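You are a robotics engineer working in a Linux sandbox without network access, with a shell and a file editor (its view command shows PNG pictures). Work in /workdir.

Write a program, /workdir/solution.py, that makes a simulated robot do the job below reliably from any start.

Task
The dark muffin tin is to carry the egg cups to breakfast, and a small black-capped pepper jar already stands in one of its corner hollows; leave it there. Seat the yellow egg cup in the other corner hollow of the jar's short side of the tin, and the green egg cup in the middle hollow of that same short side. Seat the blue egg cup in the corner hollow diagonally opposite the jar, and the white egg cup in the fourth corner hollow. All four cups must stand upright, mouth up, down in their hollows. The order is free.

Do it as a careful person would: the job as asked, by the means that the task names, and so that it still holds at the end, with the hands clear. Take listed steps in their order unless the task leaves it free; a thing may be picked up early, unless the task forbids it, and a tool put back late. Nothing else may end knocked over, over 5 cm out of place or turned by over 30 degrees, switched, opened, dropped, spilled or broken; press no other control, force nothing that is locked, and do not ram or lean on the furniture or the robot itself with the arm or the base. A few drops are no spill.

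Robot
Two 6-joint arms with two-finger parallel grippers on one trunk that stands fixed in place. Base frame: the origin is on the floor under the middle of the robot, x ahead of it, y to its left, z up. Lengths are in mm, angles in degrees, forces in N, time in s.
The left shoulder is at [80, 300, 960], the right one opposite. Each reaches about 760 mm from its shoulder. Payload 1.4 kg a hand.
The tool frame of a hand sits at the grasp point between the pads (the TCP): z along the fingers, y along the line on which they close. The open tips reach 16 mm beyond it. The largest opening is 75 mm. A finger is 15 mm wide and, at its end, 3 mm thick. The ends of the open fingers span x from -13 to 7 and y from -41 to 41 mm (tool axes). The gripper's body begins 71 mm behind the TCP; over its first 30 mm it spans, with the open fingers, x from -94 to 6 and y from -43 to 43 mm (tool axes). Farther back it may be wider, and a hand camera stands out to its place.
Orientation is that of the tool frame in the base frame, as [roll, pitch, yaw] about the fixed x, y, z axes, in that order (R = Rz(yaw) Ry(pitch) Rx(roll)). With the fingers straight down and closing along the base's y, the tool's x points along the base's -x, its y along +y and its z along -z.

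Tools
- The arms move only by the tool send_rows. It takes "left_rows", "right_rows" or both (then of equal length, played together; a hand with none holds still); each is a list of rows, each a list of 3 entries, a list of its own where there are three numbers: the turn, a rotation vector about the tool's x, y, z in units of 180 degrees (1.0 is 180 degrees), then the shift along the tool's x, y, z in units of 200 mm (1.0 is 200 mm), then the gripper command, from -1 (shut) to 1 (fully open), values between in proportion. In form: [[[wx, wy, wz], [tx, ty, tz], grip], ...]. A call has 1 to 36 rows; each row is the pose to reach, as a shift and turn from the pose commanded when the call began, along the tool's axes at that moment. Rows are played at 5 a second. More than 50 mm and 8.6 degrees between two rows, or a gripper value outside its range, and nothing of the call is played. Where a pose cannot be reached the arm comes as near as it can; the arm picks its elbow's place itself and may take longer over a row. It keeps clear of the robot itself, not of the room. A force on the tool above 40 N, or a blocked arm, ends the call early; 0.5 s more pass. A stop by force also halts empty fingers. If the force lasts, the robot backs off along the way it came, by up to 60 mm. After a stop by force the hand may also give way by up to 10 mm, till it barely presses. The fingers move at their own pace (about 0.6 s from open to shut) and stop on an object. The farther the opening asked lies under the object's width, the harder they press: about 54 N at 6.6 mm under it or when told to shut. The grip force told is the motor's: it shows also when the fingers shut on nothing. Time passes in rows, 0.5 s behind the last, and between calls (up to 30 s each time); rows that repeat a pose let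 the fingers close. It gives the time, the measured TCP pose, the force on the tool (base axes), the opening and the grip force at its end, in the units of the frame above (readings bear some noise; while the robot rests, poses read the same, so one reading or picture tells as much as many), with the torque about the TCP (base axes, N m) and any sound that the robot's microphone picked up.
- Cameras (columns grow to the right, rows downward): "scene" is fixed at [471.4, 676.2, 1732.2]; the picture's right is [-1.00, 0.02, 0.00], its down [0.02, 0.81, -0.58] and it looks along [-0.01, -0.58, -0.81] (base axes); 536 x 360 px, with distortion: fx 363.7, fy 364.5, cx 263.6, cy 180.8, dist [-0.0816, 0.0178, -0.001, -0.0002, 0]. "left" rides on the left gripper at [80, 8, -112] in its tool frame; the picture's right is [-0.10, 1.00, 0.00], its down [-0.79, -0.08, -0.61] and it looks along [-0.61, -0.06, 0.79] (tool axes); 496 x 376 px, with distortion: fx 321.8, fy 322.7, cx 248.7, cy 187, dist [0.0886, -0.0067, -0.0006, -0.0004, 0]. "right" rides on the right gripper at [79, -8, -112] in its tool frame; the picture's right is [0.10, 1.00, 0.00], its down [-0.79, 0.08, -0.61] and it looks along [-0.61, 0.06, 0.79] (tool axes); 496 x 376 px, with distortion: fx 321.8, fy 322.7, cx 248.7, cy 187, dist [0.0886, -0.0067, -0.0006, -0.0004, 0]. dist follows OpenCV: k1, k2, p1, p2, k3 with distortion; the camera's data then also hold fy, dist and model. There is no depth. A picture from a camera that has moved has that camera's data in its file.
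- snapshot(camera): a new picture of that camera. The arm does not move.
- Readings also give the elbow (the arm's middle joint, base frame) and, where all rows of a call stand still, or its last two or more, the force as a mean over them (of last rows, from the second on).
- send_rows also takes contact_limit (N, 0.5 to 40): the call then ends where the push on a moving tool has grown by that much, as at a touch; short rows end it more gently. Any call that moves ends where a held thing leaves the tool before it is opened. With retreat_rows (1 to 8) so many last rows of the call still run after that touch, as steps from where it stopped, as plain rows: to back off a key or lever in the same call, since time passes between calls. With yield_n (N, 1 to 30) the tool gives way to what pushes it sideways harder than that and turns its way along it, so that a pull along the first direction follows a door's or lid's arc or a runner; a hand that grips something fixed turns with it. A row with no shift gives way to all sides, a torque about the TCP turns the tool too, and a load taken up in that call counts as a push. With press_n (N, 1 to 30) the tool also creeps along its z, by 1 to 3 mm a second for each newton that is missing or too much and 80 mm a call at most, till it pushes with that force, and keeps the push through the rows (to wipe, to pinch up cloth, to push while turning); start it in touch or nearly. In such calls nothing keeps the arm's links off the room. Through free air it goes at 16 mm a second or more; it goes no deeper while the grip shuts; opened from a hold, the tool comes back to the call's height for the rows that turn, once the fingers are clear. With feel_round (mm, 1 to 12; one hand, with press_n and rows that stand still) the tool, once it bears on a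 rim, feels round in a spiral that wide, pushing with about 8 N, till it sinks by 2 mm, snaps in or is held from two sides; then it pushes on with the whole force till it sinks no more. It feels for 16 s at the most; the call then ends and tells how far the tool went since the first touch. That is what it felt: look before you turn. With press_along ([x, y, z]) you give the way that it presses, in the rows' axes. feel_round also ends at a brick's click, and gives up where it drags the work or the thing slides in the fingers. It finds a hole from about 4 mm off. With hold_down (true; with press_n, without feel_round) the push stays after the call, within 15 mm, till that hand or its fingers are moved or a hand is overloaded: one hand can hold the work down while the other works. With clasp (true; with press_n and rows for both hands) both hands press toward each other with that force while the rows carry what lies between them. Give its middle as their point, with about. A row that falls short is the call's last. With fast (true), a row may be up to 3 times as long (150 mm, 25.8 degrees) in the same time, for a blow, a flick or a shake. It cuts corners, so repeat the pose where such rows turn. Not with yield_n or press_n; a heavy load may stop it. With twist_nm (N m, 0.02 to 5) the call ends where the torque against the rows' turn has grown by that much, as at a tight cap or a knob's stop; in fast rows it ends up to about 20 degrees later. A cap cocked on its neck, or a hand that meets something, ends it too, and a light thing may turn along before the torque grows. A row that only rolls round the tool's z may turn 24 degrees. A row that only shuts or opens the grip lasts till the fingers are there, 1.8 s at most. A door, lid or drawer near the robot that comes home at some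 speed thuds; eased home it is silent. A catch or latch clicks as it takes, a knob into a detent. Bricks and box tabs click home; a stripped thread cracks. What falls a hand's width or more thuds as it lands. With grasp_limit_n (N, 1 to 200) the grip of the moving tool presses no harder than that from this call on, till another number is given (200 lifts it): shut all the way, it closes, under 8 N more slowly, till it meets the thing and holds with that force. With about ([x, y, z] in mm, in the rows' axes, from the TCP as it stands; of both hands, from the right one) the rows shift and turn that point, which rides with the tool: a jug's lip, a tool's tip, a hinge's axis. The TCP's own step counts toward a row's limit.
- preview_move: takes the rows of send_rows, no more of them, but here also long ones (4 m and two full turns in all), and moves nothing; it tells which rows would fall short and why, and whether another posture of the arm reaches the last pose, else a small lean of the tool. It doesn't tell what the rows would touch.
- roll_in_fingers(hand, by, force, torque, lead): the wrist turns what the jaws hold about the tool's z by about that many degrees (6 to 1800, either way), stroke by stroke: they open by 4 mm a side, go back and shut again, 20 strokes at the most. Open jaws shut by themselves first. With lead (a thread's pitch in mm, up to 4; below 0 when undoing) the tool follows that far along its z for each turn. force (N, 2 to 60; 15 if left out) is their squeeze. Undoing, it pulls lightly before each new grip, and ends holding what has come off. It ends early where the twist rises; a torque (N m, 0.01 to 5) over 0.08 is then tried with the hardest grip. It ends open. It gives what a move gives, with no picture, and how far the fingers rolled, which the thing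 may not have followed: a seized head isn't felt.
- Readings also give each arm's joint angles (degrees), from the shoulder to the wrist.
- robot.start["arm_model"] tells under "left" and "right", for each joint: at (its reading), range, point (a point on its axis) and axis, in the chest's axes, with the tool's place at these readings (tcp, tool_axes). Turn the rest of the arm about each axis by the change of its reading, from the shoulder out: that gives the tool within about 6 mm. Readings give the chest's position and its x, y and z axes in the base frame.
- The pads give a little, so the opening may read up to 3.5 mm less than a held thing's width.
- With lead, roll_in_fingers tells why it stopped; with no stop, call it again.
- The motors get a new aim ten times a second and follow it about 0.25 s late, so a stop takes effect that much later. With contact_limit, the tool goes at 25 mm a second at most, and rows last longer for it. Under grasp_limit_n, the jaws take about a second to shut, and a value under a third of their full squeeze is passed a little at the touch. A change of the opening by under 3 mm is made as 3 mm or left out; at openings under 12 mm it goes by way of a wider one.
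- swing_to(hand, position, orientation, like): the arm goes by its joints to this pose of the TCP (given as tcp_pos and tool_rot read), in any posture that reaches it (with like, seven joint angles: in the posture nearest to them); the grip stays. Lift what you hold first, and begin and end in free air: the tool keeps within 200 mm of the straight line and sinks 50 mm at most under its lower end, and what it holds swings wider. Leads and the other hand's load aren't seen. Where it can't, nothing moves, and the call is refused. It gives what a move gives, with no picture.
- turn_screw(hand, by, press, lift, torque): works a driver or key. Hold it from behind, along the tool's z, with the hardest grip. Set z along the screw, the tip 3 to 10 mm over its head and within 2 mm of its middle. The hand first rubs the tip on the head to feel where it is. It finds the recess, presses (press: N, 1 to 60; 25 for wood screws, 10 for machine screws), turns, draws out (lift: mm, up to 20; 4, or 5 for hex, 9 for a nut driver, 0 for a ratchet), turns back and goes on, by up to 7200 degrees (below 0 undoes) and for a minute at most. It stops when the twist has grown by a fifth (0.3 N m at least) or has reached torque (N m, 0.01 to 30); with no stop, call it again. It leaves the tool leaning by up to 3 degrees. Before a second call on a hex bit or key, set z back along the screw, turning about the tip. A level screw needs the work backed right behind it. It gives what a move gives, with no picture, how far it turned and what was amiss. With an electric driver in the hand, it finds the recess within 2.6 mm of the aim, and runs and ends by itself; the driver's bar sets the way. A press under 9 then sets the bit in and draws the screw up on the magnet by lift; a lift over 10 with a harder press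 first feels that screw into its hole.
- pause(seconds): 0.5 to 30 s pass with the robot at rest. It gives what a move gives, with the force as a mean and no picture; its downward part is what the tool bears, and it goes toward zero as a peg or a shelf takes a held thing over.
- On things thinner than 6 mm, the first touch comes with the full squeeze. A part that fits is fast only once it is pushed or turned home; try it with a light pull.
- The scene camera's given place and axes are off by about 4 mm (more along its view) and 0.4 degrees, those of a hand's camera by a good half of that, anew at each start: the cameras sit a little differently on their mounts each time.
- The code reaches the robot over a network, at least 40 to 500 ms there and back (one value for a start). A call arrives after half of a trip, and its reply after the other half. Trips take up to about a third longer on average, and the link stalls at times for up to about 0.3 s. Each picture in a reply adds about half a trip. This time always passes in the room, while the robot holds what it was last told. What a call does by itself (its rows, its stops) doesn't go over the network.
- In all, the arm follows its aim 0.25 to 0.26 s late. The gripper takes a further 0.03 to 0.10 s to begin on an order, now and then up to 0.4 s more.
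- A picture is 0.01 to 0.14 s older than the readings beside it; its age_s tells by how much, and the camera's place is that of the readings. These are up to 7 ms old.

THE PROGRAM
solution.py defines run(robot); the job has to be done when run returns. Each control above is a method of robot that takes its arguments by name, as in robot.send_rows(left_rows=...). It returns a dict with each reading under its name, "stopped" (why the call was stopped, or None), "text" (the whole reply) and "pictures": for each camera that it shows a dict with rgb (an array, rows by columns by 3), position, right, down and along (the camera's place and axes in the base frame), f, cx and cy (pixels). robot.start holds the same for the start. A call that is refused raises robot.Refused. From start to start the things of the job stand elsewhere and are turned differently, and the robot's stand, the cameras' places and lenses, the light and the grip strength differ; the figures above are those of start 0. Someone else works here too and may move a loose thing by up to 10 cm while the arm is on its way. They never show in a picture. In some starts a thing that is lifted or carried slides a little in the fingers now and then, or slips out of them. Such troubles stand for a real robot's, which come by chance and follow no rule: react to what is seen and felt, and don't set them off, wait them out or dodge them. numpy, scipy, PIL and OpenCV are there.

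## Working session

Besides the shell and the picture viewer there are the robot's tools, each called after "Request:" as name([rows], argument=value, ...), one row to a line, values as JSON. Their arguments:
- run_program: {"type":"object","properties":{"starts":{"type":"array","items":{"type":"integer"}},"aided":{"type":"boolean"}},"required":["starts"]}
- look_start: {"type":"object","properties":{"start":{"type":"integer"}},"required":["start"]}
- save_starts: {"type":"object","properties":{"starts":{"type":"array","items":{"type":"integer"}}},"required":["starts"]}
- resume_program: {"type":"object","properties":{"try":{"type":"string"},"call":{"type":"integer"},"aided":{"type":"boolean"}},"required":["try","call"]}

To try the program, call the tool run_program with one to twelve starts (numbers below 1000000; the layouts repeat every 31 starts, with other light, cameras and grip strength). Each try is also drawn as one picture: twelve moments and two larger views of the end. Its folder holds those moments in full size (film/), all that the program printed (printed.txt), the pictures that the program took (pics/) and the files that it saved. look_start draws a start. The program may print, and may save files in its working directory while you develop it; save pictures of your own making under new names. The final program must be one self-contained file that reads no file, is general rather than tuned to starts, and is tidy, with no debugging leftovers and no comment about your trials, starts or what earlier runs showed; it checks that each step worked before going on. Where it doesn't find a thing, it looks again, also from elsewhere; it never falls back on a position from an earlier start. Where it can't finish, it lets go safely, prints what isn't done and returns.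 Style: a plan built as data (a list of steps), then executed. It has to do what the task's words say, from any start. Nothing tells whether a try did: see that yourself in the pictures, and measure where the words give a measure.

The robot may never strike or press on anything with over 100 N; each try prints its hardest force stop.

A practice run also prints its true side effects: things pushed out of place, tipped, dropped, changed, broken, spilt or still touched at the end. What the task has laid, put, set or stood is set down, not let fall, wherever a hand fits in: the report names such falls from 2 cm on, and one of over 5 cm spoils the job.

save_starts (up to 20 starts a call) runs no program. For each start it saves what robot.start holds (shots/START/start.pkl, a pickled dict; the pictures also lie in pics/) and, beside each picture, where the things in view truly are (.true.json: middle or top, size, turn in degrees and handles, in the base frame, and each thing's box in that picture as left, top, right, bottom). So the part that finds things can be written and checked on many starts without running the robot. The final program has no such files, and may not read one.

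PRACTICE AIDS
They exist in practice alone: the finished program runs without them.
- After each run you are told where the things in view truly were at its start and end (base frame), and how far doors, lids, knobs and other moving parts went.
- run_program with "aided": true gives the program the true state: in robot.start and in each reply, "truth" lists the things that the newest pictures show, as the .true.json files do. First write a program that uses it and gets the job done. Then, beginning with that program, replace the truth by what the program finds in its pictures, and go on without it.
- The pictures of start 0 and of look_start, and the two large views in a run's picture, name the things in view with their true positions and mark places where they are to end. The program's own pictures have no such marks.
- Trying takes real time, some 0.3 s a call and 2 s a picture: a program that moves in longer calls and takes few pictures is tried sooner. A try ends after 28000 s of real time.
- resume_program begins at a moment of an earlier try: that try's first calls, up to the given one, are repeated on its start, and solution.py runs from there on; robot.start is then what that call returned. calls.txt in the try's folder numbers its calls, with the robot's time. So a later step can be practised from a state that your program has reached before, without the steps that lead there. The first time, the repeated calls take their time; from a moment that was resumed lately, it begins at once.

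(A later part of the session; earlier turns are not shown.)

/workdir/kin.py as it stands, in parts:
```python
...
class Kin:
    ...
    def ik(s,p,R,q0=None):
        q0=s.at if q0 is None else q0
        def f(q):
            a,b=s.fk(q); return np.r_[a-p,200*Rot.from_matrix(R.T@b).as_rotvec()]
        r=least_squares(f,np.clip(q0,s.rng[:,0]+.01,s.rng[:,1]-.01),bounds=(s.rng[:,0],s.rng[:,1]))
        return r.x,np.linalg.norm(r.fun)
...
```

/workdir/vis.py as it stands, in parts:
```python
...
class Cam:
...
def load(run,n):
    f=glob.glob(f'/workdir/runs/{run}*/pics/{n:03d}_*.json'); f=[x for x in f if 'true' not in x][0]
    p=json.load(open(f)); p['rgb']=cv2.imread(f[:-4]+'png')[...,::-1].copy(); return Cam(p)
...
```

View /workdir/view/z.png

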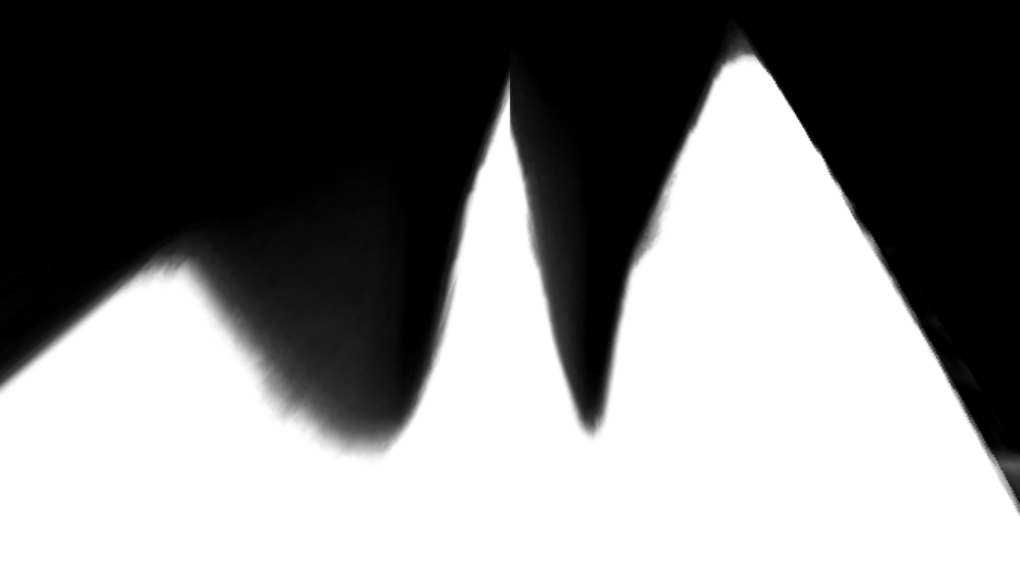

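```bash
cd /workdir; cat > lag.py <<'E'
import pickle,glob,sys
from kin import *
np.set_printoptions(precision=2,suppress=True,linewidth=200,sign=' ')
log=pickle.load(open(glob.glob('runs/004*/log.pkl')[0],'rb'))
d=pickle.load(open('shots/0/start.pkl','rb'))
for side in ('left','right'):
    k=Kin(d['arm_model'][side]); q0=k.at
    for e in log:
        if e['side']!=side or 'time_s' not in e['r']: continue
        q=np.delete(e['r'][side+'_joint angles'],2); qc,_=k.ik(e['p'],e['R'],q)
        print(side[0],'dq',(q-q0).round(0),'lag',qc-q); q0=q
E
python3 lag.py
```

```text
l dq [  0. -13. -19.  23.   0.   0.] lag [ 0.07  0.46 -1.57  0.51  0.23  0.17]
l dq [ 11.  14. -23.  -1.   0.   0.] lag [ 0.13  1.14 -1.46  0.21  0.1  -0.2 ]
l dq [  3.   9.  -1. -10.   0.   0.] lag [ 0.18  1.12 -1.53  0.31  0.1  -0.2 ]
l dq [-14.   5.  -3.  -0.   0.  -0.] lag [-0.1   0.6  -0.76  0.26 -0.1   0.1 ]
l dq [-0.  0.  6. -6.  0.  0.] lag [-0.   -0.1   0.69 -0.39 -0.1   0.1 ]
l dq [  0.   6. -13.  -7.  -0.   0.] lag [-0.1   0.36  0.01 -0.77 -0.    0.  ]
l dq [ 0. -0.  9. -9.  0.  0.] lag [-0.1  -0.4   0.61 -0.6  -0.    0.  ]
l dq [-15.   1. -18.  26.   0.   0.] lag [-0.26  0.84 -1.26  0.92 -0.2  -0.1 ]
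l dq [-0.  4.  1. -3. -0.  0.] lag [-0.23  0.72 -0.16  0.24 -0.1  -0.2 ]
l dq [-0.  1.  3. -4. -0. -0.] lag [-0.15  0.52  0.27 -0.09 -0.    0.  ]
l dq [  0. -17.  25. -25.   0.   0.] lag [-0.15 -0.93  0.9  -0.87 -0.    0.  ]
l dq [  7.  18. -22.  -6.  -0.   0.] lag [ 0.18  0.96 -0.84 -0.51  0.1  -0.1 ]
l dq [ 0.  6. -5. -0.  0.  0.] lag [-0.03  0.69 -0.45 -0.94 -0.1  -0.1 ]
l dq [  0. -15.  16.  -1.   0.   0.] lag [ 0.07 -0.43  0.35 -0.12 -0.1  -0.1 ]
l dq [28. -7.  4. 12. -0. -0.] lag [ 0.18  0.77 -1.07  0.9   0.1   0.2 ]
l dq [  2.  14.  -8. -16.   0.   0.] lag [ 0.31  0.67 -0.37 -0.51 -0.1  -0.1 ]
l dq [-30. -25.   6.  49.   0.   0.] lag [-0.27 -0.37 -0.69  0.36 -0.4  -0.2 ]
r dq [  0. -12. -20.  23.   0.   1.] lag [ 0.07 -0.55 -0.45  0.19  0.03 -0.02]
r dq [ 23.  14. -23.  -7.  -0.  -0.] lag [ 0.5   0.47 -0.31 -0.47  0.2  -0.1 ]
r dq [  6.  26. -24.  -3.   0.   0.] lag [ 0.24  0.37  0.12 -0.2  -0.   -0.1 ]
r dq [ -6.   0.   7. -28.   0.   0.] lag [-0.14  0.35  0.84 -0.6  -0.1  -0.1 ]
r dq [17.  1. -3.  7. -0. -0.] lag [ 0.    0.38  0.4   0.11 -0.    0.  ]
r dq [-32. -32.  27.  22.   0.   1.] lag [-0.34 -0.52  0.12  0.2  -0.3  -0.6 ]
```

```bash
cd /workdir; cat > col.py <<'E'
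from vis import *
from scipy.ndimage import map_coordinates
names=['white','green','yellow','blue']
rows=[];tiles=[]
for s in range(31):
    d=pickle.load(open(f'shots/{s}/start.pkl','rb')); c=Cam(d['pictures']['scene'])
    t=[x for x in json.load(open(f'shots/{s}/pics/000_scene.true.json'))['things'] if x['name']=='egg cup']
    col=[];tl=[]
    for x in t:
        x0,y0,x1,y1=x['box']; cx,cy=(x0+x1)/2,(y0+y1)/2; w,h=(x1-x0)/4,(y1-y0)/4
        col.append(np.median(c.rgb[int(cy-h):int(cy+h)+1,int(cx-w):int(cx+w)+1].reshape(-1,3),0))
        p=cv2.copyMakeBorder(c.rgb[...,::-1],30,30,30,30,0)
        tl.append(cv2.resize(p[int(cy)+6:int(cy)+54,int(cx)+6:int(cx)+54],None,fx=2,fy=2,interpolation=cv2.INTER_CUBIC))
    tiles.append(np.hstack(tl))
    rows.append(col)
rows=np.array(rows)
for i,n in enumerate(names):
    hsv=cv2.cvtColor(rows[:,i][None].astype(np.float32)/255,cv2.COLOR_RGB2HSV)[0]
    print(n,np.percentile(hsv,[0,10,50,90,100],axis=0).T.round(2).tolist())
tiles.append(tiles[0]*0)
cv2.imwrite('view/z.png',np.vstack([np.hstack(tiles[i:i+4]) for i in range(0,32,4)]))
E
python3 col.py
```

```text
white [[28.8, 30.0, 36.0, 48.0, 64.62], [0.04, 0.09, 0.14, 0.2, 0.25], [0.36, 0.4, 0.52, 0.59, 0.66]]
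green [[120.0, 128.18, 137.14, 143.57, 145.71], [0.36, 0.38, 0.51, 0.6, 0.63], [0.17, 0.19, 0.23, 0.28, 0.29]]
yellow [[30.0, 38.0, 40.26, 41.94, 43.61], [0.32, 0.75, 0.82, 0.91, 0.96], [0.22, 0.36, 0.46, 0.54, 0.57]]
blue [[210.0, 210.97, 214.65, 217.5, 218.82], [0.42, 0.45, 0.52, 0.62, 0.66], [0.16, 0.18, 0.28, 0.33, 0.39]]
```

View /workdir/view/z.png

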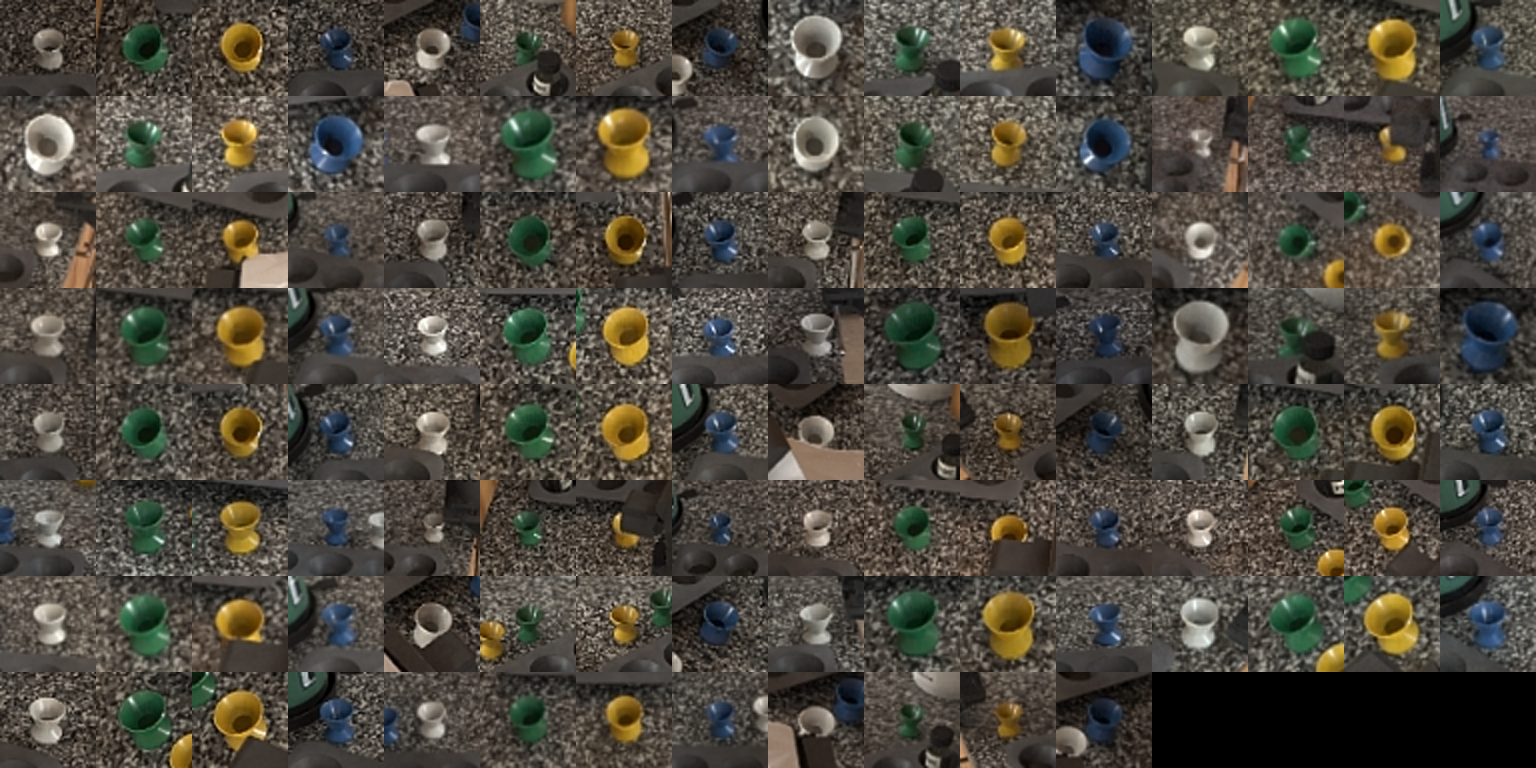

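```bash
mkdir -p /workdir/src; cd /workdir/src; cat > p0_head.py <<'E'
"""Seat four egg cups in a muffin tin, in hollows named by where the pepper jar stands.

Lengths are in mm, angles in degrees, poses are 4 x 4 matrices.  The rims of the tin's hollows
serve as a calibration pattern: each picture that shows them corrects the camera that took it.
"""
import copy
import itertools
from dataclasses import dataclass

import cv2
import numpy as np
from numpy.linalg import inv, norm
from scipy.ndimage import map_coordinates, maximum_filter
from scipy.spatial.transform import Rotation

# ---------------------------------------------------------------- the things

COUNTER = 895.0
WORK_AREA = np.array([[300.0, -650.0], [860.0, 650.0]])

TIN_HALF = np.array([175.0, 132.5])
TIN_TOP = COUNTER + 33.0
TIN_FLOOR = COUNTER + 4.0
HOLLOW_RADIUS = 35.1
HOLLOW_FLOOR_RADIUS = 25.0
HOLLOWS = np.array([[u, v, 0.0] for u in (-120, -40, 40, 120) for v in (-83, 0, 83)])
CORNERS = HOLLOWS[[0, 2, 9, 11]]

JAR_RADIUS = 22.0
JAR_TOP = TIN_FLOOR + 85.0

CUP_HALF = 22.0
CUP_RADIUS = 22.5
FOOT_RADIUS = 20.0
BOWL_PROFILE = ((-10.7, 6.2), (-7.2, 9.9), (20.8, CUP_RADIUS), (CUP_HALF, 22.1))
FOOT_PROFILE = ((-CUP_HALF, FOOT_RADIUS), (-19.2, FOOT_RADIUS), (-10.7, 6.2))
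HUES = {"yellow": (44.0, 11.0), "green": (145.0, 35.0), "blue": (216.0, 25.0)}

FULL_OPENING = 75.0


class Trouble(Exception):
    """A step did not work out."""


# ---------------------------------------------------------------- geometry

def pose(position=(0.0, 0.0, 0.0), axes=np.eye(3)):
    result = np.eye(4)
    result[:3, :3], result[:3, 3] = axes, position
    return result


def turn(vector):
    """The rotation matrix of a rotation vector in degrees."""
    return cv2.Rodrigues(np.radians(np.asarray(vector, float)))[0]


def turn_vector(axes):
    return Rotation.from_matrix(axes).as_rotvec(degrees=True)


def nudge(six):
    return pose(six[:3], turn(six[3:]))


def apply(frame, points):
    return np.asarray(points, float) @ frame[:3, :3].T + frame[:3, 3]


def shifted(frame, shift):
    return pose(frame[:3, 3] + shift, frame[:3, :3])


def unit(vectors):
    return vectors / np.maximum(norm(vectors, axis=-1, keepdims=True), 1e-9)


def ring(radius, z=0.0, count=48):
    angle = np.arange(count) * 2 * np.pi / count
    return np.stack([radius * np.cos(angle), radius * np.sin(angle), np.full(count, z)], 1)


def ramp(values, low, high):
    return np.clip((values - low) / (high - low), 0.0, 1.0)


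def lean_of(cup):
    """The angle between a cup's axis and the vertical."""
    return float(np.degrees(np.arccos(np.clip(cup[2, 2], -1, 1))))


def tin_frame(x, y, yaw):
    return pose((x, y, TIN_TOP), turn((0, 0, yaw)))


BOWL = np.vstack([ring(radius, z) for z, radius in BOWL_PROFILE])
FOOT = np.vstack([ring(radius, z) for z, radius in FOOT_PROFILE])

E
cat > p1_see.py <<'E'

# ---------------------------------------------------------------- pictures

def blur(image, sigma):
    return cv2.GaussianBlur(image.astype(np.float32), (0, 0), sigma)


def sample(image, uv):
    return map_coordinates(image, [uv[..., 1], uv[..., 0]], order=1, mode="nearest")


def fill_hull(mask, uv, value=1):
    hull = cv2.convexHull(np.round(np.clip(uv, -2000, 2000) * 16).astype(np.int32))
    cv2.fillConvexPoly(mask, hull, value, cv2.LINE_8, 4)


def camera_pose(picture):
    axes = np.array([picture["right"], picture["down"], picture["along"]]).T
    return pose(picture["position"], Rotation.from_matrix(axes).as_matrix())


class View:
    """A picture with its lens, its camera's pose and the pixels that the hand leaves free."""

    FINGER = np.array([[9, -2, 19], [-10, -2, 16], [9, 6, 19], [10, 9, -12], [10, 24, -50],
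                       [10, 24, -70], [10, -2, -70], [-50, -2, -50]], float)
    HAND_EDGE = np.array([[6, -70, -57], [6, 70, -57], [6, -70, -115], [6, 70, -115]], float)

    def __init__(self, picture):
        self.rgb = self._balanced(np.asarray(picture["rgb"], np.float32))
        self.shape = self.rgb.shape[:2]
        self.focal = np.array([picture["f"], picture.get("fy", picture["f"])])
        self.centre = np.array([picture["cx"], picture["cy"]])
        self.dist = np.array(picture.get("dist", np.zeros(5)), float)
        self.pose = camera_pose(picture)
        self.free = np.ones(self.shape, np.uint8)
        self.tool, self.opening = None, FULL_OPENING
        self.grey = self.rgb.mean(2)

    @staticmethod
    def _balanced(rgb):
        smooth = blur(rgb, 2.0).reshape(-1, 3)
        top = smooth.max(1)
        dull = smooth[(top - smooth.min(1) < 0.3 * top) & (top > 30) & (top < 235)]
        if len(dull) < 500:
            return rgb
        return rgb / np.median(dull / dull.mean(1, keepdims=True), 0)

    def seen_from(self, camera):
        other = copy.copy(self)
        other.pose = camera
        return other

    def mask_hand(self, mount, opening):
        """Mark the pixels of the fingers and the gripper's body; mount is the camera in the tool."""
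        local = self.seen_from(mount)
        for side in (-1, 1):
            fill_hull(self.free, local.project((self.FINGER + [0, opening / 2, 0]) * [1, side, 1]), 0)
        fill_hull(self.free, local.project(self.HAND_EDGE), 0)
        self.opening = opening

    def local(self, points):
        return (points - self.pose[:3, 3]) @ self.pose[:3, :3]

    def project(self, points):
        local = self.local(points)
        xy = np.clip(local[..., :2] / np.maximum(local[..., 2:], 1.0), -1.5, 1.5)
        x, y = xy[..., 0], xy[..., 1]
        k1, k2, p1, p2, k3 = self.dist
        r2 = x * x + y * y
        gain = 1 + r2 * (k1 + r2 * (k2 + r2 * k3))
        bent = np.stack([x * gain + 2 * p1 * x * y + p2 * (r2 + 2 * x * x),
                         y * gain + 2 * p2 * x * y + p1 * (r2 + 2 * y * y)], -1)
        return bent * self.focal + self.centre

    def on_level(self, uv, z):
        """Where the pixels' rays meet the level z (far away if they do not)."""
        lens = np.array([[self.focal[0], 0, self.centre[0]], [0, self.focal[1], self.centre[1]], [0, 0, 1]])
        uv = np.asarray(uv, float)
        flat = cv2.undistortPoints(uv.reshape(-1, 1, 2), lens, self.dist).reshape(uv.shape)
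        rays = np.concatenate([flat, np.ones_like(flat[..., :1])], -1) @ self.pose[:3, :3].T
        return self.pose[:3, 3] + rays * ((z - self.pose[2, 3]) / np.minimum(rays[..., 2:], -1e-3))

    def shows(self, points):
        """Which points are in the picture and not behind the hand."""
        uv = self.project(points)
        limit = np.array(self.shape[::-1]) - 4
        inside = (self.local(points)[..., 2] > 30) & np.all((uv > 3) & (uv < limit), -1)
        column, row = np.moveaxis(np.clip(uv, 0, limit).astype(int), -1, 0)
        clear = self.free[row, column] > 0
        if self.tool is not None:
            in_tool = apply(inv(self.tool), points)
            clear |= (np.abs(in_tool[..., 1]) < self.opening / 2 - 1) & (in_tool[..., 2] > -40)
        return inside & clear

    def likeness(self, colour):
        """How much each pixel looks like a cup of this colour, from 0 to 1."""
        hue, saturation, value = np.moveaxis(cv2.cvtColor(blur(self.rgb, 0.7), cv2.COLOR_RGB2HSV), 2, 0)
        if colour == "white":
            usual = np.median(blur(self.grey, 3.0)[(saturation < 0.3) & (self.free > 0)])
            return ramp(value, 1.1 * usual, min(1.9 * usual, 120 + 0.55 * usual)) * ramp(saturation, 0.4, 0.25)
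        middle, spread = HUES[colour]
        vivid = ramp(saturation, 0.45, 0.65) if colour == "yellow" else ramp(saturation, 0.18, 0.38)
        return ramp(np.abs(hue - middle), spread, 0.6 * spread) * vivid * ramp(value, 10, 25)

    def contrast(self, colour):
        """A picture in which a cup of this colour is brighter than what lies round it."""
        weights = {"yellow": (-0.6, 1.6, -1), "green": (-1, 1, 0), "blue": (-1, 0, 1), "white": (0, 0.3, 0.7)}
        return self.rgb @ np.array(weights[colour], np.float32)


class Edges:
    """The slopes of a picture in which the thing sought is brighter inside than outside."""

    def __init__(self, layer, clear_step):
        self.down, self.across = np.gradient(blur(layer, 0.8) / clear_step)

    def strength(self, uv, normals):
        return -(sample(self.across, uv) * normals[..., 0] + sample(self.down, uv) * normals[..., 1])


@dataclass
class Fit:
    values: np.ndarray
    covariance: np.ndarray
    support: float
    count: int


def fit_outline(edges, outline, project, start, mean, covariance, reaches, noise):
    """Pull a model's outline onto the picture's edges, against a Gaussian prior.

    outline(values) gives model points and their outward normals in the picture;
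    project(values, points) gives their pixels.  Gives None where too little is in view.
    """
    values, stiffness = np.array(start, float), inv(covariance)
    for reach in reaches:
        points, normals = outline(values)
        if len(points) < 12:
            return None
        uv = project(values, points)
        offsets = np.arange(-reach, reach + 0.1, 0.25 if reach < 4 else 0.5)
        strength = edges.strength(uv[:, None] + offsets[:, None] * normals[:, None], normals[:, None])
        merit = (np.minimum(strength, 1.5) + 0.1 * strength) * np.exp(-0.5 * (offsets / reach) ** 2)
        best = merit.argmax(1)
        weight = ramp(strength[np.arange(len(best)), best], 0.2, 1.0)
        slopes = np.stack([((project(values + 0.05 * step, points) - uv) * normals).sum(1) / 0.05
                           for step in np.eye(len(values))], 1)
        change, scale = np.zeros(len(values)), max(reach / 3, 0.7)
        for width in (3 * scale, 2 * scale, scale, scale, scale):
            miss = offsets[best] - slopes @ change
            weighted = slopes.T * (weight / (1 + (miss / width) ** 2) / max(noise, scale) ** 2)
            information = weighted @ slopes + stiffness
            change = np.linalg.solve(information, weighted @ offsets[best] + stiffness @ (mean - values))
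        values = values + change
    on_edge = (np.abs(offsets[best] - slopes @ change) < 1.0) & (weight > 0.3)
    return Fit(values, inv(information), float(on_edge.mean()), len(points))


# ---------------------------------------------------------------- the fingers

FINGER_OUTLINE = np.array([[-28.0, 0.0, -16.0], [-9.5, 0.0, 11.0], [-1.0, 0.0, 16.0], [1.0, 2.2, 16.0],
                           [7.0, 6.5, -13.0], [7.0, 13.5, -30.0]])


def finger_outline(corners, opening):
    """Points on the outlines of both fingers in the tool frame, with the way along them."""
    points, ways = [], []
    for side, (first, last) in itertools.product((-1, 1), zip(corners, corners[1:])):
        count = max(2, int(norm(last - first) / 1.5))
        along = first + (np.arange(count)[:, None] + 0.5) / count * (last - first)
        points.append((along + [0, opening / 2, 0]) * [1, side, 1])
        ways.append(np.tile((last - first) * [side, 1, side], (count, 1)))
    return np.vstack(points), np.vstack(ways)


def fit_mount(view, mount, corners=FINGER_OUTLINE):
    """How far the hand's camera sits off its given place in the tool, from the fingers' outline."""
    points, ways = finger_outline(corners, view.opening)
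    edges = Edges(-np.log(view.grey + 10), 0.06)

    def project(shift, at):
        return view.seen_from(shifted(mount, shift)).project(at)

    tangents = unit(project(np.zeros(3), points + 0.01 * ways) - project(np.zeros(3), points))
    normals = tangents[:, ::-1] * [1, -1]
    grid = np.array(list(itertools.product(np.arange(-6, 6.1, 1.0), np.arange(-6, 6.1, 1.0), (-4, 0, 4))))
    shifts = grid @ mount[:3, :3].T
    uv = project(np.zeros(3), points - shifts[:, None])
    start = shifts[np.clip(edges.strength(uv, normals), -0.5, 1.0).sum(1).argmax()]
    return fit_outline(edges, lambda _: (points, normals), project, start, np.zeros(3),
                       np.eye(3) * 2.0 ** 2, (4, 3, 2, 2), 1.5)


# ---------------------------------------------------------------- the tin and the jar

RIMS = (HOLLOWS[:, None] + ring(HOLLOW_RADIUS, count=60)).reshape(-1, 3)
RIMS_OUTWARD = np.tile(ring(1.0, count=60), (len(HOLLOWS), 1))
TIN_FLATS = np.array([[u, v, 0.0] for u in (-160, -80, 0, 80, 160) for v in (-118, -41.5, 41.5, 118)])


def search_tin(view):
    """The tin's x, y and yaw: where a level view best shows twelve rings with smooth metal between."""
    cell = 2.5
    low, high = WORK_AREA[0] - 100, WORK_AREA[1] + 100
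    x, y = np.meshgrid(np.arange(low[0], high[0], cell), np.arange(low[1], high[1], cell), indexing="ij")
    level = np.stack([x, y, np.full_like(x, TIN_TOP)], -1)
    shown = view.shows(level)
    log_grey = np.log(view.grey + 10)
    uv = view.project(level)
    slope_x, slope_y = np.gradient(blur(sample(log_grey, uv), 1.0))
    size = np.hypot(slope_x, slope_y) + 0.02
    roughness = sample(np.sqrt(blur((log_grey - blur(log_grey, 1.5)) ** 2, 2.0)), uv)
    smooth = ramp(roughness, 2.5 * np.percentile(roughness[shown], 25), 0.0) if shown.any() else roughness
    span = np.arange(-17, 18) * cell
    ring_x, ring_y = np.meshgrid(span, span, indexing="ij")
    radius = np.maximum(np.hypot(ring_x, ring_y), 1.0)
    band = np.exp(-0.5 * ((radius - HOLLOW_RADIUS) / cell) ** 2)
    rings = sum(cv2.filter2D(slope / size * shown, -1, band * part / radius / band.sum())
                for slope, part in ((slope_x, ring_x), (slope_y, ring_y)))
    best = (-np.inf, None)
    for yaw in np.arange(0.0, 180.0, 2.0):
        score = np.zeros(x.shape, np.float32)
        for layer, points in ((rings, HOLLOWS), (0.15 * smooth * shown, TIN_FLATS)):
            for step in np.round((points @ turn((0, 0, yaw)).T)[:, :2] / cell).astype(int):
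                score += np.roll(layer, -step, (0, 1))
        at = np.unravel_index(score.argmax(), score.shape)
        if score[at] > best[0]:
            best = (score[at], np.array([x[at], y[at], yaw]))
    return best[1]


def rim_outline(view, tin):
    """The rim points that a view shows, in the tin's frame, and their normals in the picture."""
    points = apply(tin, RIMS)
    outward = RIMS_OUTWARD @ tin[:3, :3].T
    uv = view.project(points)
    tangents = unit(view.project(points + 0.1 * np.cross([0, 0, 1], outward)) - uv)
    normals = tangents[:, ::-1] * [1, -1]
    normals *= np.sign(((view.project(points + outward) - uv) * normals).sum(1))[:, None]
    shown = view.shows(points)
    return RIMS[shown], normals[shown]


def jar_evidence(view, tin):
    """For each corner, how much it looks like holding the jar: a black cap over a pale label."""
    flats = apply(tin, TIN_FLATS)
    shown = view.shows(flats)
    if shown.sum() < 4:
        return np.zeros(len(CORNERS))
    metal = np.median(sample(blur(view.grey, 1.0), view.project(flats[shown])))
    evidence = []
    for corner in apply(tin, CORNERS):
        axis = np.array([corner[0], corner[1], 0.0])
        cap = axis + np.vstack([ring(r, JAR_TOP - drop, 12) for r in (5, 13) for drop in (1, 6, 11)])
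        wall = np.vstack([ring(JAR_RADIUS - 1, TIN_TOP + rise, 36) for rise in (2, 6, 10, 14)])
        wall = axis + wall[wall[:, :2] @ unit(view.pose[:2, 3] - corner[:2]) > 4]
        if min(view.shows(cap).mean(), view.shows(wall).mean()) < 0.6:
            evidence.append(0.0)
            continue
        cap_grey = sample(view.grey, view.project(cap[view.shows(cap)])) / metal
        wall_grey = sample(view.grey, view.project(wall[view.shows(wall)])) / metal
        black = ramp(np.percentile(cap_grey, 75), 1.0, 0.7)
        pale = ramp(np.percentile(wall_grey, 88), 1.3, 2.0)
        evidence.append(black * pale + 0.5 * (black + pale) - 0.7)
    return np.array(evidence)


# ---------------------------------------------------------------- the cups

def behind_tin(view, tin, points):
    """Which points the tin's top hides from the camera."""
    eye, local = apply(inv(tin), view.pose[:3, 3]), apply(inv(tin), points)
    below = local[:, 2] < 0
    share = eye[2] / np.where(below, eye[2] - local[:, 2], 1.0)
    crossing = (eye + (local - eye) * share[:, None])[:, :2]
    hollow = HOLLOWS[norm(local[:, None, :2] - HOLLOWS[:, :2], axis=2).argmin(1), :2]
    open_top = np.maximum(norm(crossing - hollow, axis=1), norm(local[:, :2] - hollow, axis=1)) < HOLLOW_RADIUS - 2
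    return below & np.all(np.abs(crossing) < TIN_HALF + 3, 1) & ~open_top


def cup_outline(view, tin, cup):
    """Points on a cup's silhouette, in its own frame, their normals, and which of them are in view."""
    hulls = []
    for part in (BOWL, FOOT):
        uv = view.project(apply(cup, part)).astype(np.float32)
        order = cv2.convexHull(uv, returnPoints=False).ravel()
        hulls.append((part[order], uv[order]))
    spacing = max(sum(cv2.arcLength(uv, True) for _, uv in hulls) / 140, 0.1)
    points, normals = [], []
    for (corners, uv), (_, other) in zip(hulls, hulls[::-1]):
        sides = np.roll(uv, -1, 0) - uv
        ends = np.cumsum(norm(sides, axis=1) + 1e-6)
        marks = np.arange(spacing / 2, ends[-1], spacing)
        side = np.searchsorted(ends, marks)
        share = (1 - (ends[side] - marks) / (norm(sides[side], axis=1) + 1e-6))[:, None]
        at = uv[side] + share * sides[side]
        outward = unit(sides[side][:, ::-1] * [1, -1])
        outward *= np.sign(((at - uv.mean(0)) * outward).sum(1))[:, None]
        bare = np.array([cv2.pointPolygonTest(other, tuple(p), True) < -1 for p in at.tolist()], bool)
        points.append((corners[side] + share * (np.roll(corners, -1, 0) - corners)[side])[bare])
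        normals.append(outward[bare])
    points, normals = np.vstack(points), np.vstack(normals)
    placed = apply(cup, points)
    return points, normals, view.shows(placed) & ~behind_tin(view, tin, placed)


@dataclass
class Sighting:
    """A cup's pose (origin at its middle, z toward its mouth) and how well the picture bears it out."""
    pose: np.ndarray
    score: float
    in_view: float


class CupFinder:
    """Finds the cup of one colour in one view."""

    CORE = np.vstack([ring(0.75 * r, z, 10) for z, r in ((20, 22.0), (10, 17.5), (0, 13.0), (-20, 20.0))])

    def __init__(self, view, tin, colour):
        self.view, self.tin = view, tin
        self.likeness = view.likeness(colour).astype(np.float32)
        layer = view.contrast(colour)
        sure = layer[self.likeness > 0.7]
        self.edges = Edges(layer, 0.07 * max(np.median(sure) if len(sure) else 0.0, 20.0))

    def blobs(self, count=4):
        """Places on the counter where the colour makes a patch of a cup's size, the clearest first."""
        view = self.view
        rows, columns = np.indices(view.shape)
        places = view.on_level(np.stack([columns, rows], -1), COUNTER + CUP_HALF)
        size = FOOT_RADIUS * view.focal[0] / np.maximum(view.local(places)[..., 2], 50.0)
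        usable = np.all((places[..., :2] > WORK_AREA[0]) & (places[..., :2] < WORK_AREA[1]), -1)
        free = view.free.astype(np.float32)
        score = np.zeros(view.shape, np.float32)
        for radius in 3.0 * 1.25 ** np.arange(15):
            band = usable & (np.abs(np.log(size / radius)) <= np.log(1.25) / 2)
            if not band.any():
                continue
            span = np.arange(-int(2.2 * radius), int(2.2 * radius) + 1)
            distance = np.hypot(*np.meshgrid(span, span)) / radius
            means = []
            for kernel in (distance < 0.95, (distance > 1.5) & (distance < 2.2)):
                kernel = (kernel / kernel.sum()).astype(np.float32)
                total, cover = (cv2.filter2D(image, -1, kernel, borderType=cv2.BORDER_CONSTANT)
                                for image in (self.likeness * free, free))
                means.append(total / np.maximum(cover, 0.6))
            score[band] = (means[0] - 1.5 * means[1])[band]
        peaks = np.argwhere((score == maximum_filter(score, 9)) & (score > 0.12))
        found = []
        for row, column in sorted(peaks, key=lambda at: -score[tuple(at)]):
            if len(found) < count and all(norm(places[row, column] - other) > 35 for other in found):
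                found.append(places[row, column])
        return found

    def fit(self, guess, place_spread, lean_spread):
        """Fit the cup's silhouette round a guessed pose; the spreads say how far to trust the guess."""
        view = self.view
        spread = np.r_[place_spread, lean_spread, lean_spread]

        def placed(values):
            return shifted(guess @ pose(axes=turn((values[3], values[4], 0))), values[:3])

        def outline(values):
            points, normals, shown = cup_outline(view, self.tin, placed(values))
            return points[shown], normals[shown]

        if view.local(guess[:3, 3])[2] < 60:
            return None
        start = np.r_[self._best_shift(guess, np.asarray(place_spread, float)), 0, 0]
        size = CUP_RADIUS * view.focal[0] / view.local(guess[:3, 3] + start[:3])[2]
        reaches = [max(2.0, share * size) for share in (0.25, 0.2, 0.15, 0.1, 0.07, 0.04, 0.04)]
        fit = fit_outline(self.edges, outline, lambda values, at: view.project(apply(placed(values), at)),
                          start, np.zeros(5), np.diag(spread ** 2), reaches, 1.5)
        if fit is None:
            return None
        cup = placed(fit.values)
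        points, normals, shown = cup_outline(view, self.tin, cup)
        if shown.sum() < 12:
            return None
        uv, step = view.project(apply(cup, points[shown])), normals[shown] * max(1.5, 0.08 * size)
        inside = sample(self.likeness, uv - step).mean()
        outside = sample(self.likeness, uv + 1.5 * step).mean()
        return Sighting(cup, float(0.5 * (inside - outside) + 0.5 * fit.support * ramp(inside, 0.1, 0.4)),
                        float(shown.mean()))

    def _best_shift(self, guess, spread):
        """The shift of the guess, across the line of sight, that best covers the patch of colour."""
        view = self.view
        points, normals, _ = cup_outline(view, self.tin, guess)
        sight = unit(guess[:3, 3] - view.pose[:3, 3])
        across = unit(np.cross(sight, view.pose[:3, 1]))
        plane = np.stack([across, np.cross(sight, across)])
        seen = plane @ np.diag(spread ** 2) @ plane.T
        steps = np.array(list(itertools.product(np.linspace(-2.5, 2.5, 21), repeat=2)))
        shifts = steps @ np.linalg.cholesky(seen).T @ inv(seen) @ plane @ np.diag(spread ** 2)
        halo = apply(guess, points[::2]) + 4.0 * normals[::2] @ view.pose[:3, :2].T
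        score = -0.01 * (steps ** 2).sum(1)
        for cloud, sign, unseen in ((apply(guess, self.CORE), 1, 0.4), (halo, -1, 0.2)):
            at = cloud + shifts[:, None]
            shown = view.shows(at) & ~behind_tin(view, self.tin, at.reshape(-1, 3)).reshape(at.shape[:2])
            score += sign * np.where(shown, sample(self.likeness, view.project(at)), unseen).mean(1)
        return shifts[score.argmax()]

E
cd ..; cat > lib.py <<'E'
import glob,pickle,json,time
for _f in ('p0_head','p1_see','p2_world','p3_arm','p4_job'):
    try: _s=open(f'/workdir/src/{_f}.py').read()
    except FileNotFoundError: continue
    exec(compile(_s,f'/workdir/src/{_f}.py','exec'))
np.set_printoptions(precision=2,suppress=True,linewidth=200)
def start(s): return pickle.load(open(f'/workdir/shots/{s}/start.pkl','rb'))
def truth(s): return json.load(open(f'/workdir/shots/{s}/pics/000_scene.true.json'))['things']
def read_tool(d,side): return pose(d[side+'_tcp_pos'],Rotation.from_euler('xyz',d[side+'_tool_rot'],degrees=True).as_matrix())
def big(v,k): return cv2.resize(np.clip(v.rgb[...,::-1],0,255).astype(np.uint8),None,fx=k,fy=k,interpolation=cv2.INTER_CUBIC)
def dots(im,uv,k,col=(0,0,255)):
    for u in np.reshape(uv,(-1,2)):
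        if np.all(np.abs(u)<2000): cv2.circle(im,(int((u[0]+.5)*k*16-8),int((u[1]+.5)*k*16-8)),14,col,-1,cv2.LINE_AA,4)
def grid(ims,cols,out='/workdir/view/z.png'):
    ims=list(ims)
    while len(ims)%cols: ims.append(ims[0]*0)
    cv2.imwrite(out,np.vstack([np.hstack(ims[i:i+cols]) for i in range(0,len(ims),cols)]))
E
cat > t_fing.py <<'E'
from lib import *
V=[]
for s in range(31):
    d=start(s)
    for side in ('left','right'):
        v=View(d['pictures'][side]); v.opening=d[side+'_gripper_width']; V.append((v,inv(read_tool(d,side))@v.pose))
C=FINGER_OUTLINE.copy()
free=[(0,0),(1,0),(1,2),(2,0),(3,0),(3,1),(4,1),(4,2),(5,1)]
for it in range(8):
    F=[fit_mount(v,m,C) for v,m in V]
    S=np.array([f.values for f in F]); print(it,S.mean(0),S.std(0),np.percentile([f.support for f in F],[0,10,50]))
    # least-squares update of the corners, with the shifts re-centred
    A=[];b=[]
    for (v,m),f in zip(V,F):
        w=v.seen_from(shifted(m,f.values)); e=Edges(-np.log(v.grey+10),.06)
        pts,ways=finger_outline(C,v.opening); uv=w.project(pts); n=unit(w.project(pts+.01*ways)-uv)[:,::-1]*[1,-1]
        o=np.arange(-3,3.1,.25); st=e.strength(uv[:,None]+o[:,None]*n[:,None],n[:,None]); k=st.argmax(1); ok=st.max(1)>1
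        w2=v.seen_from(shifted(m,f.values-S.mean(0))); uv2=w2.project(pts)
        J=[]
        for i,j in free:
            D=C.copy(); D[i,j]+=1e-3; p2,_=finger_outline(D,v.opening)
            J.append(((w2.project(p2)-uv2)*n).sum(1)/1e-3 if len(p2)==len(pts) else 0*uv[:,0])
        A.append(np.array(J).T[ok]); b.append((o[k]+((uv-uv2)*n).sum(1))[ok])
    A=np.vstack(A);b=np.concatenate(b); dx=np.linalg.solve(A.T@A+20*np.eye(len(free)),A.T@b)
    for (i,j),x in zip(free,dx): C[i,j]+=x
print(C.round(1).tolist()); print(np.abs(S).max(0))
ims=[]
for (v,m),f in list(zip(V,F))[:12]:
    im=big(v,2); dots(im,v.seen_from(shifted(m,f.values)).project(finger_outline(C,v.opening)[0]),2); ims.append(im[240:520,180:820])
grid(ims,3)
E
python3 t_fing.py
```

```text
0 [-0.41  0.42 -0.42] [1.9  1.5  2.03] [0.67 0.72 0.78]
1 [-0.06  0.41  0.02] [1.94 1.51 2.04] [0.73 0.77 0.83]
2 [-0.2  0.4  0.1] [1.96 1.51 2.07] [0.78 0.84 0.94]
3 [-0.04  0.4   0.25] [1.97 1.51 2.06] [0.8  0.88 0.96]
4 [-0.    0.4   0.21] [1.97 1.51 2.06] [0.79 0.88 0.95]
5 [0.   0.4  0.19] [1.98 1.51 2.06] [0.79 0.88 0.95]
6 [-0.   0.4  0.2] [1.97 1.51 2.06] [0.8  0.87 0.96]
7 [0.01 0.4  0.17] [1.98 1.51 2.08] [0.81 0.88 0.96]
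[[-28.7, 0.0, -16.0], [-9.2, 0.0, 11.1], [0.5, 0.0, 16.0], [6.9, 1.6, 16.0], [7.0, 6.9, -13.3], [7.0, 13.9, -30.0]]
[4.56 4.01 5.1 ]
```

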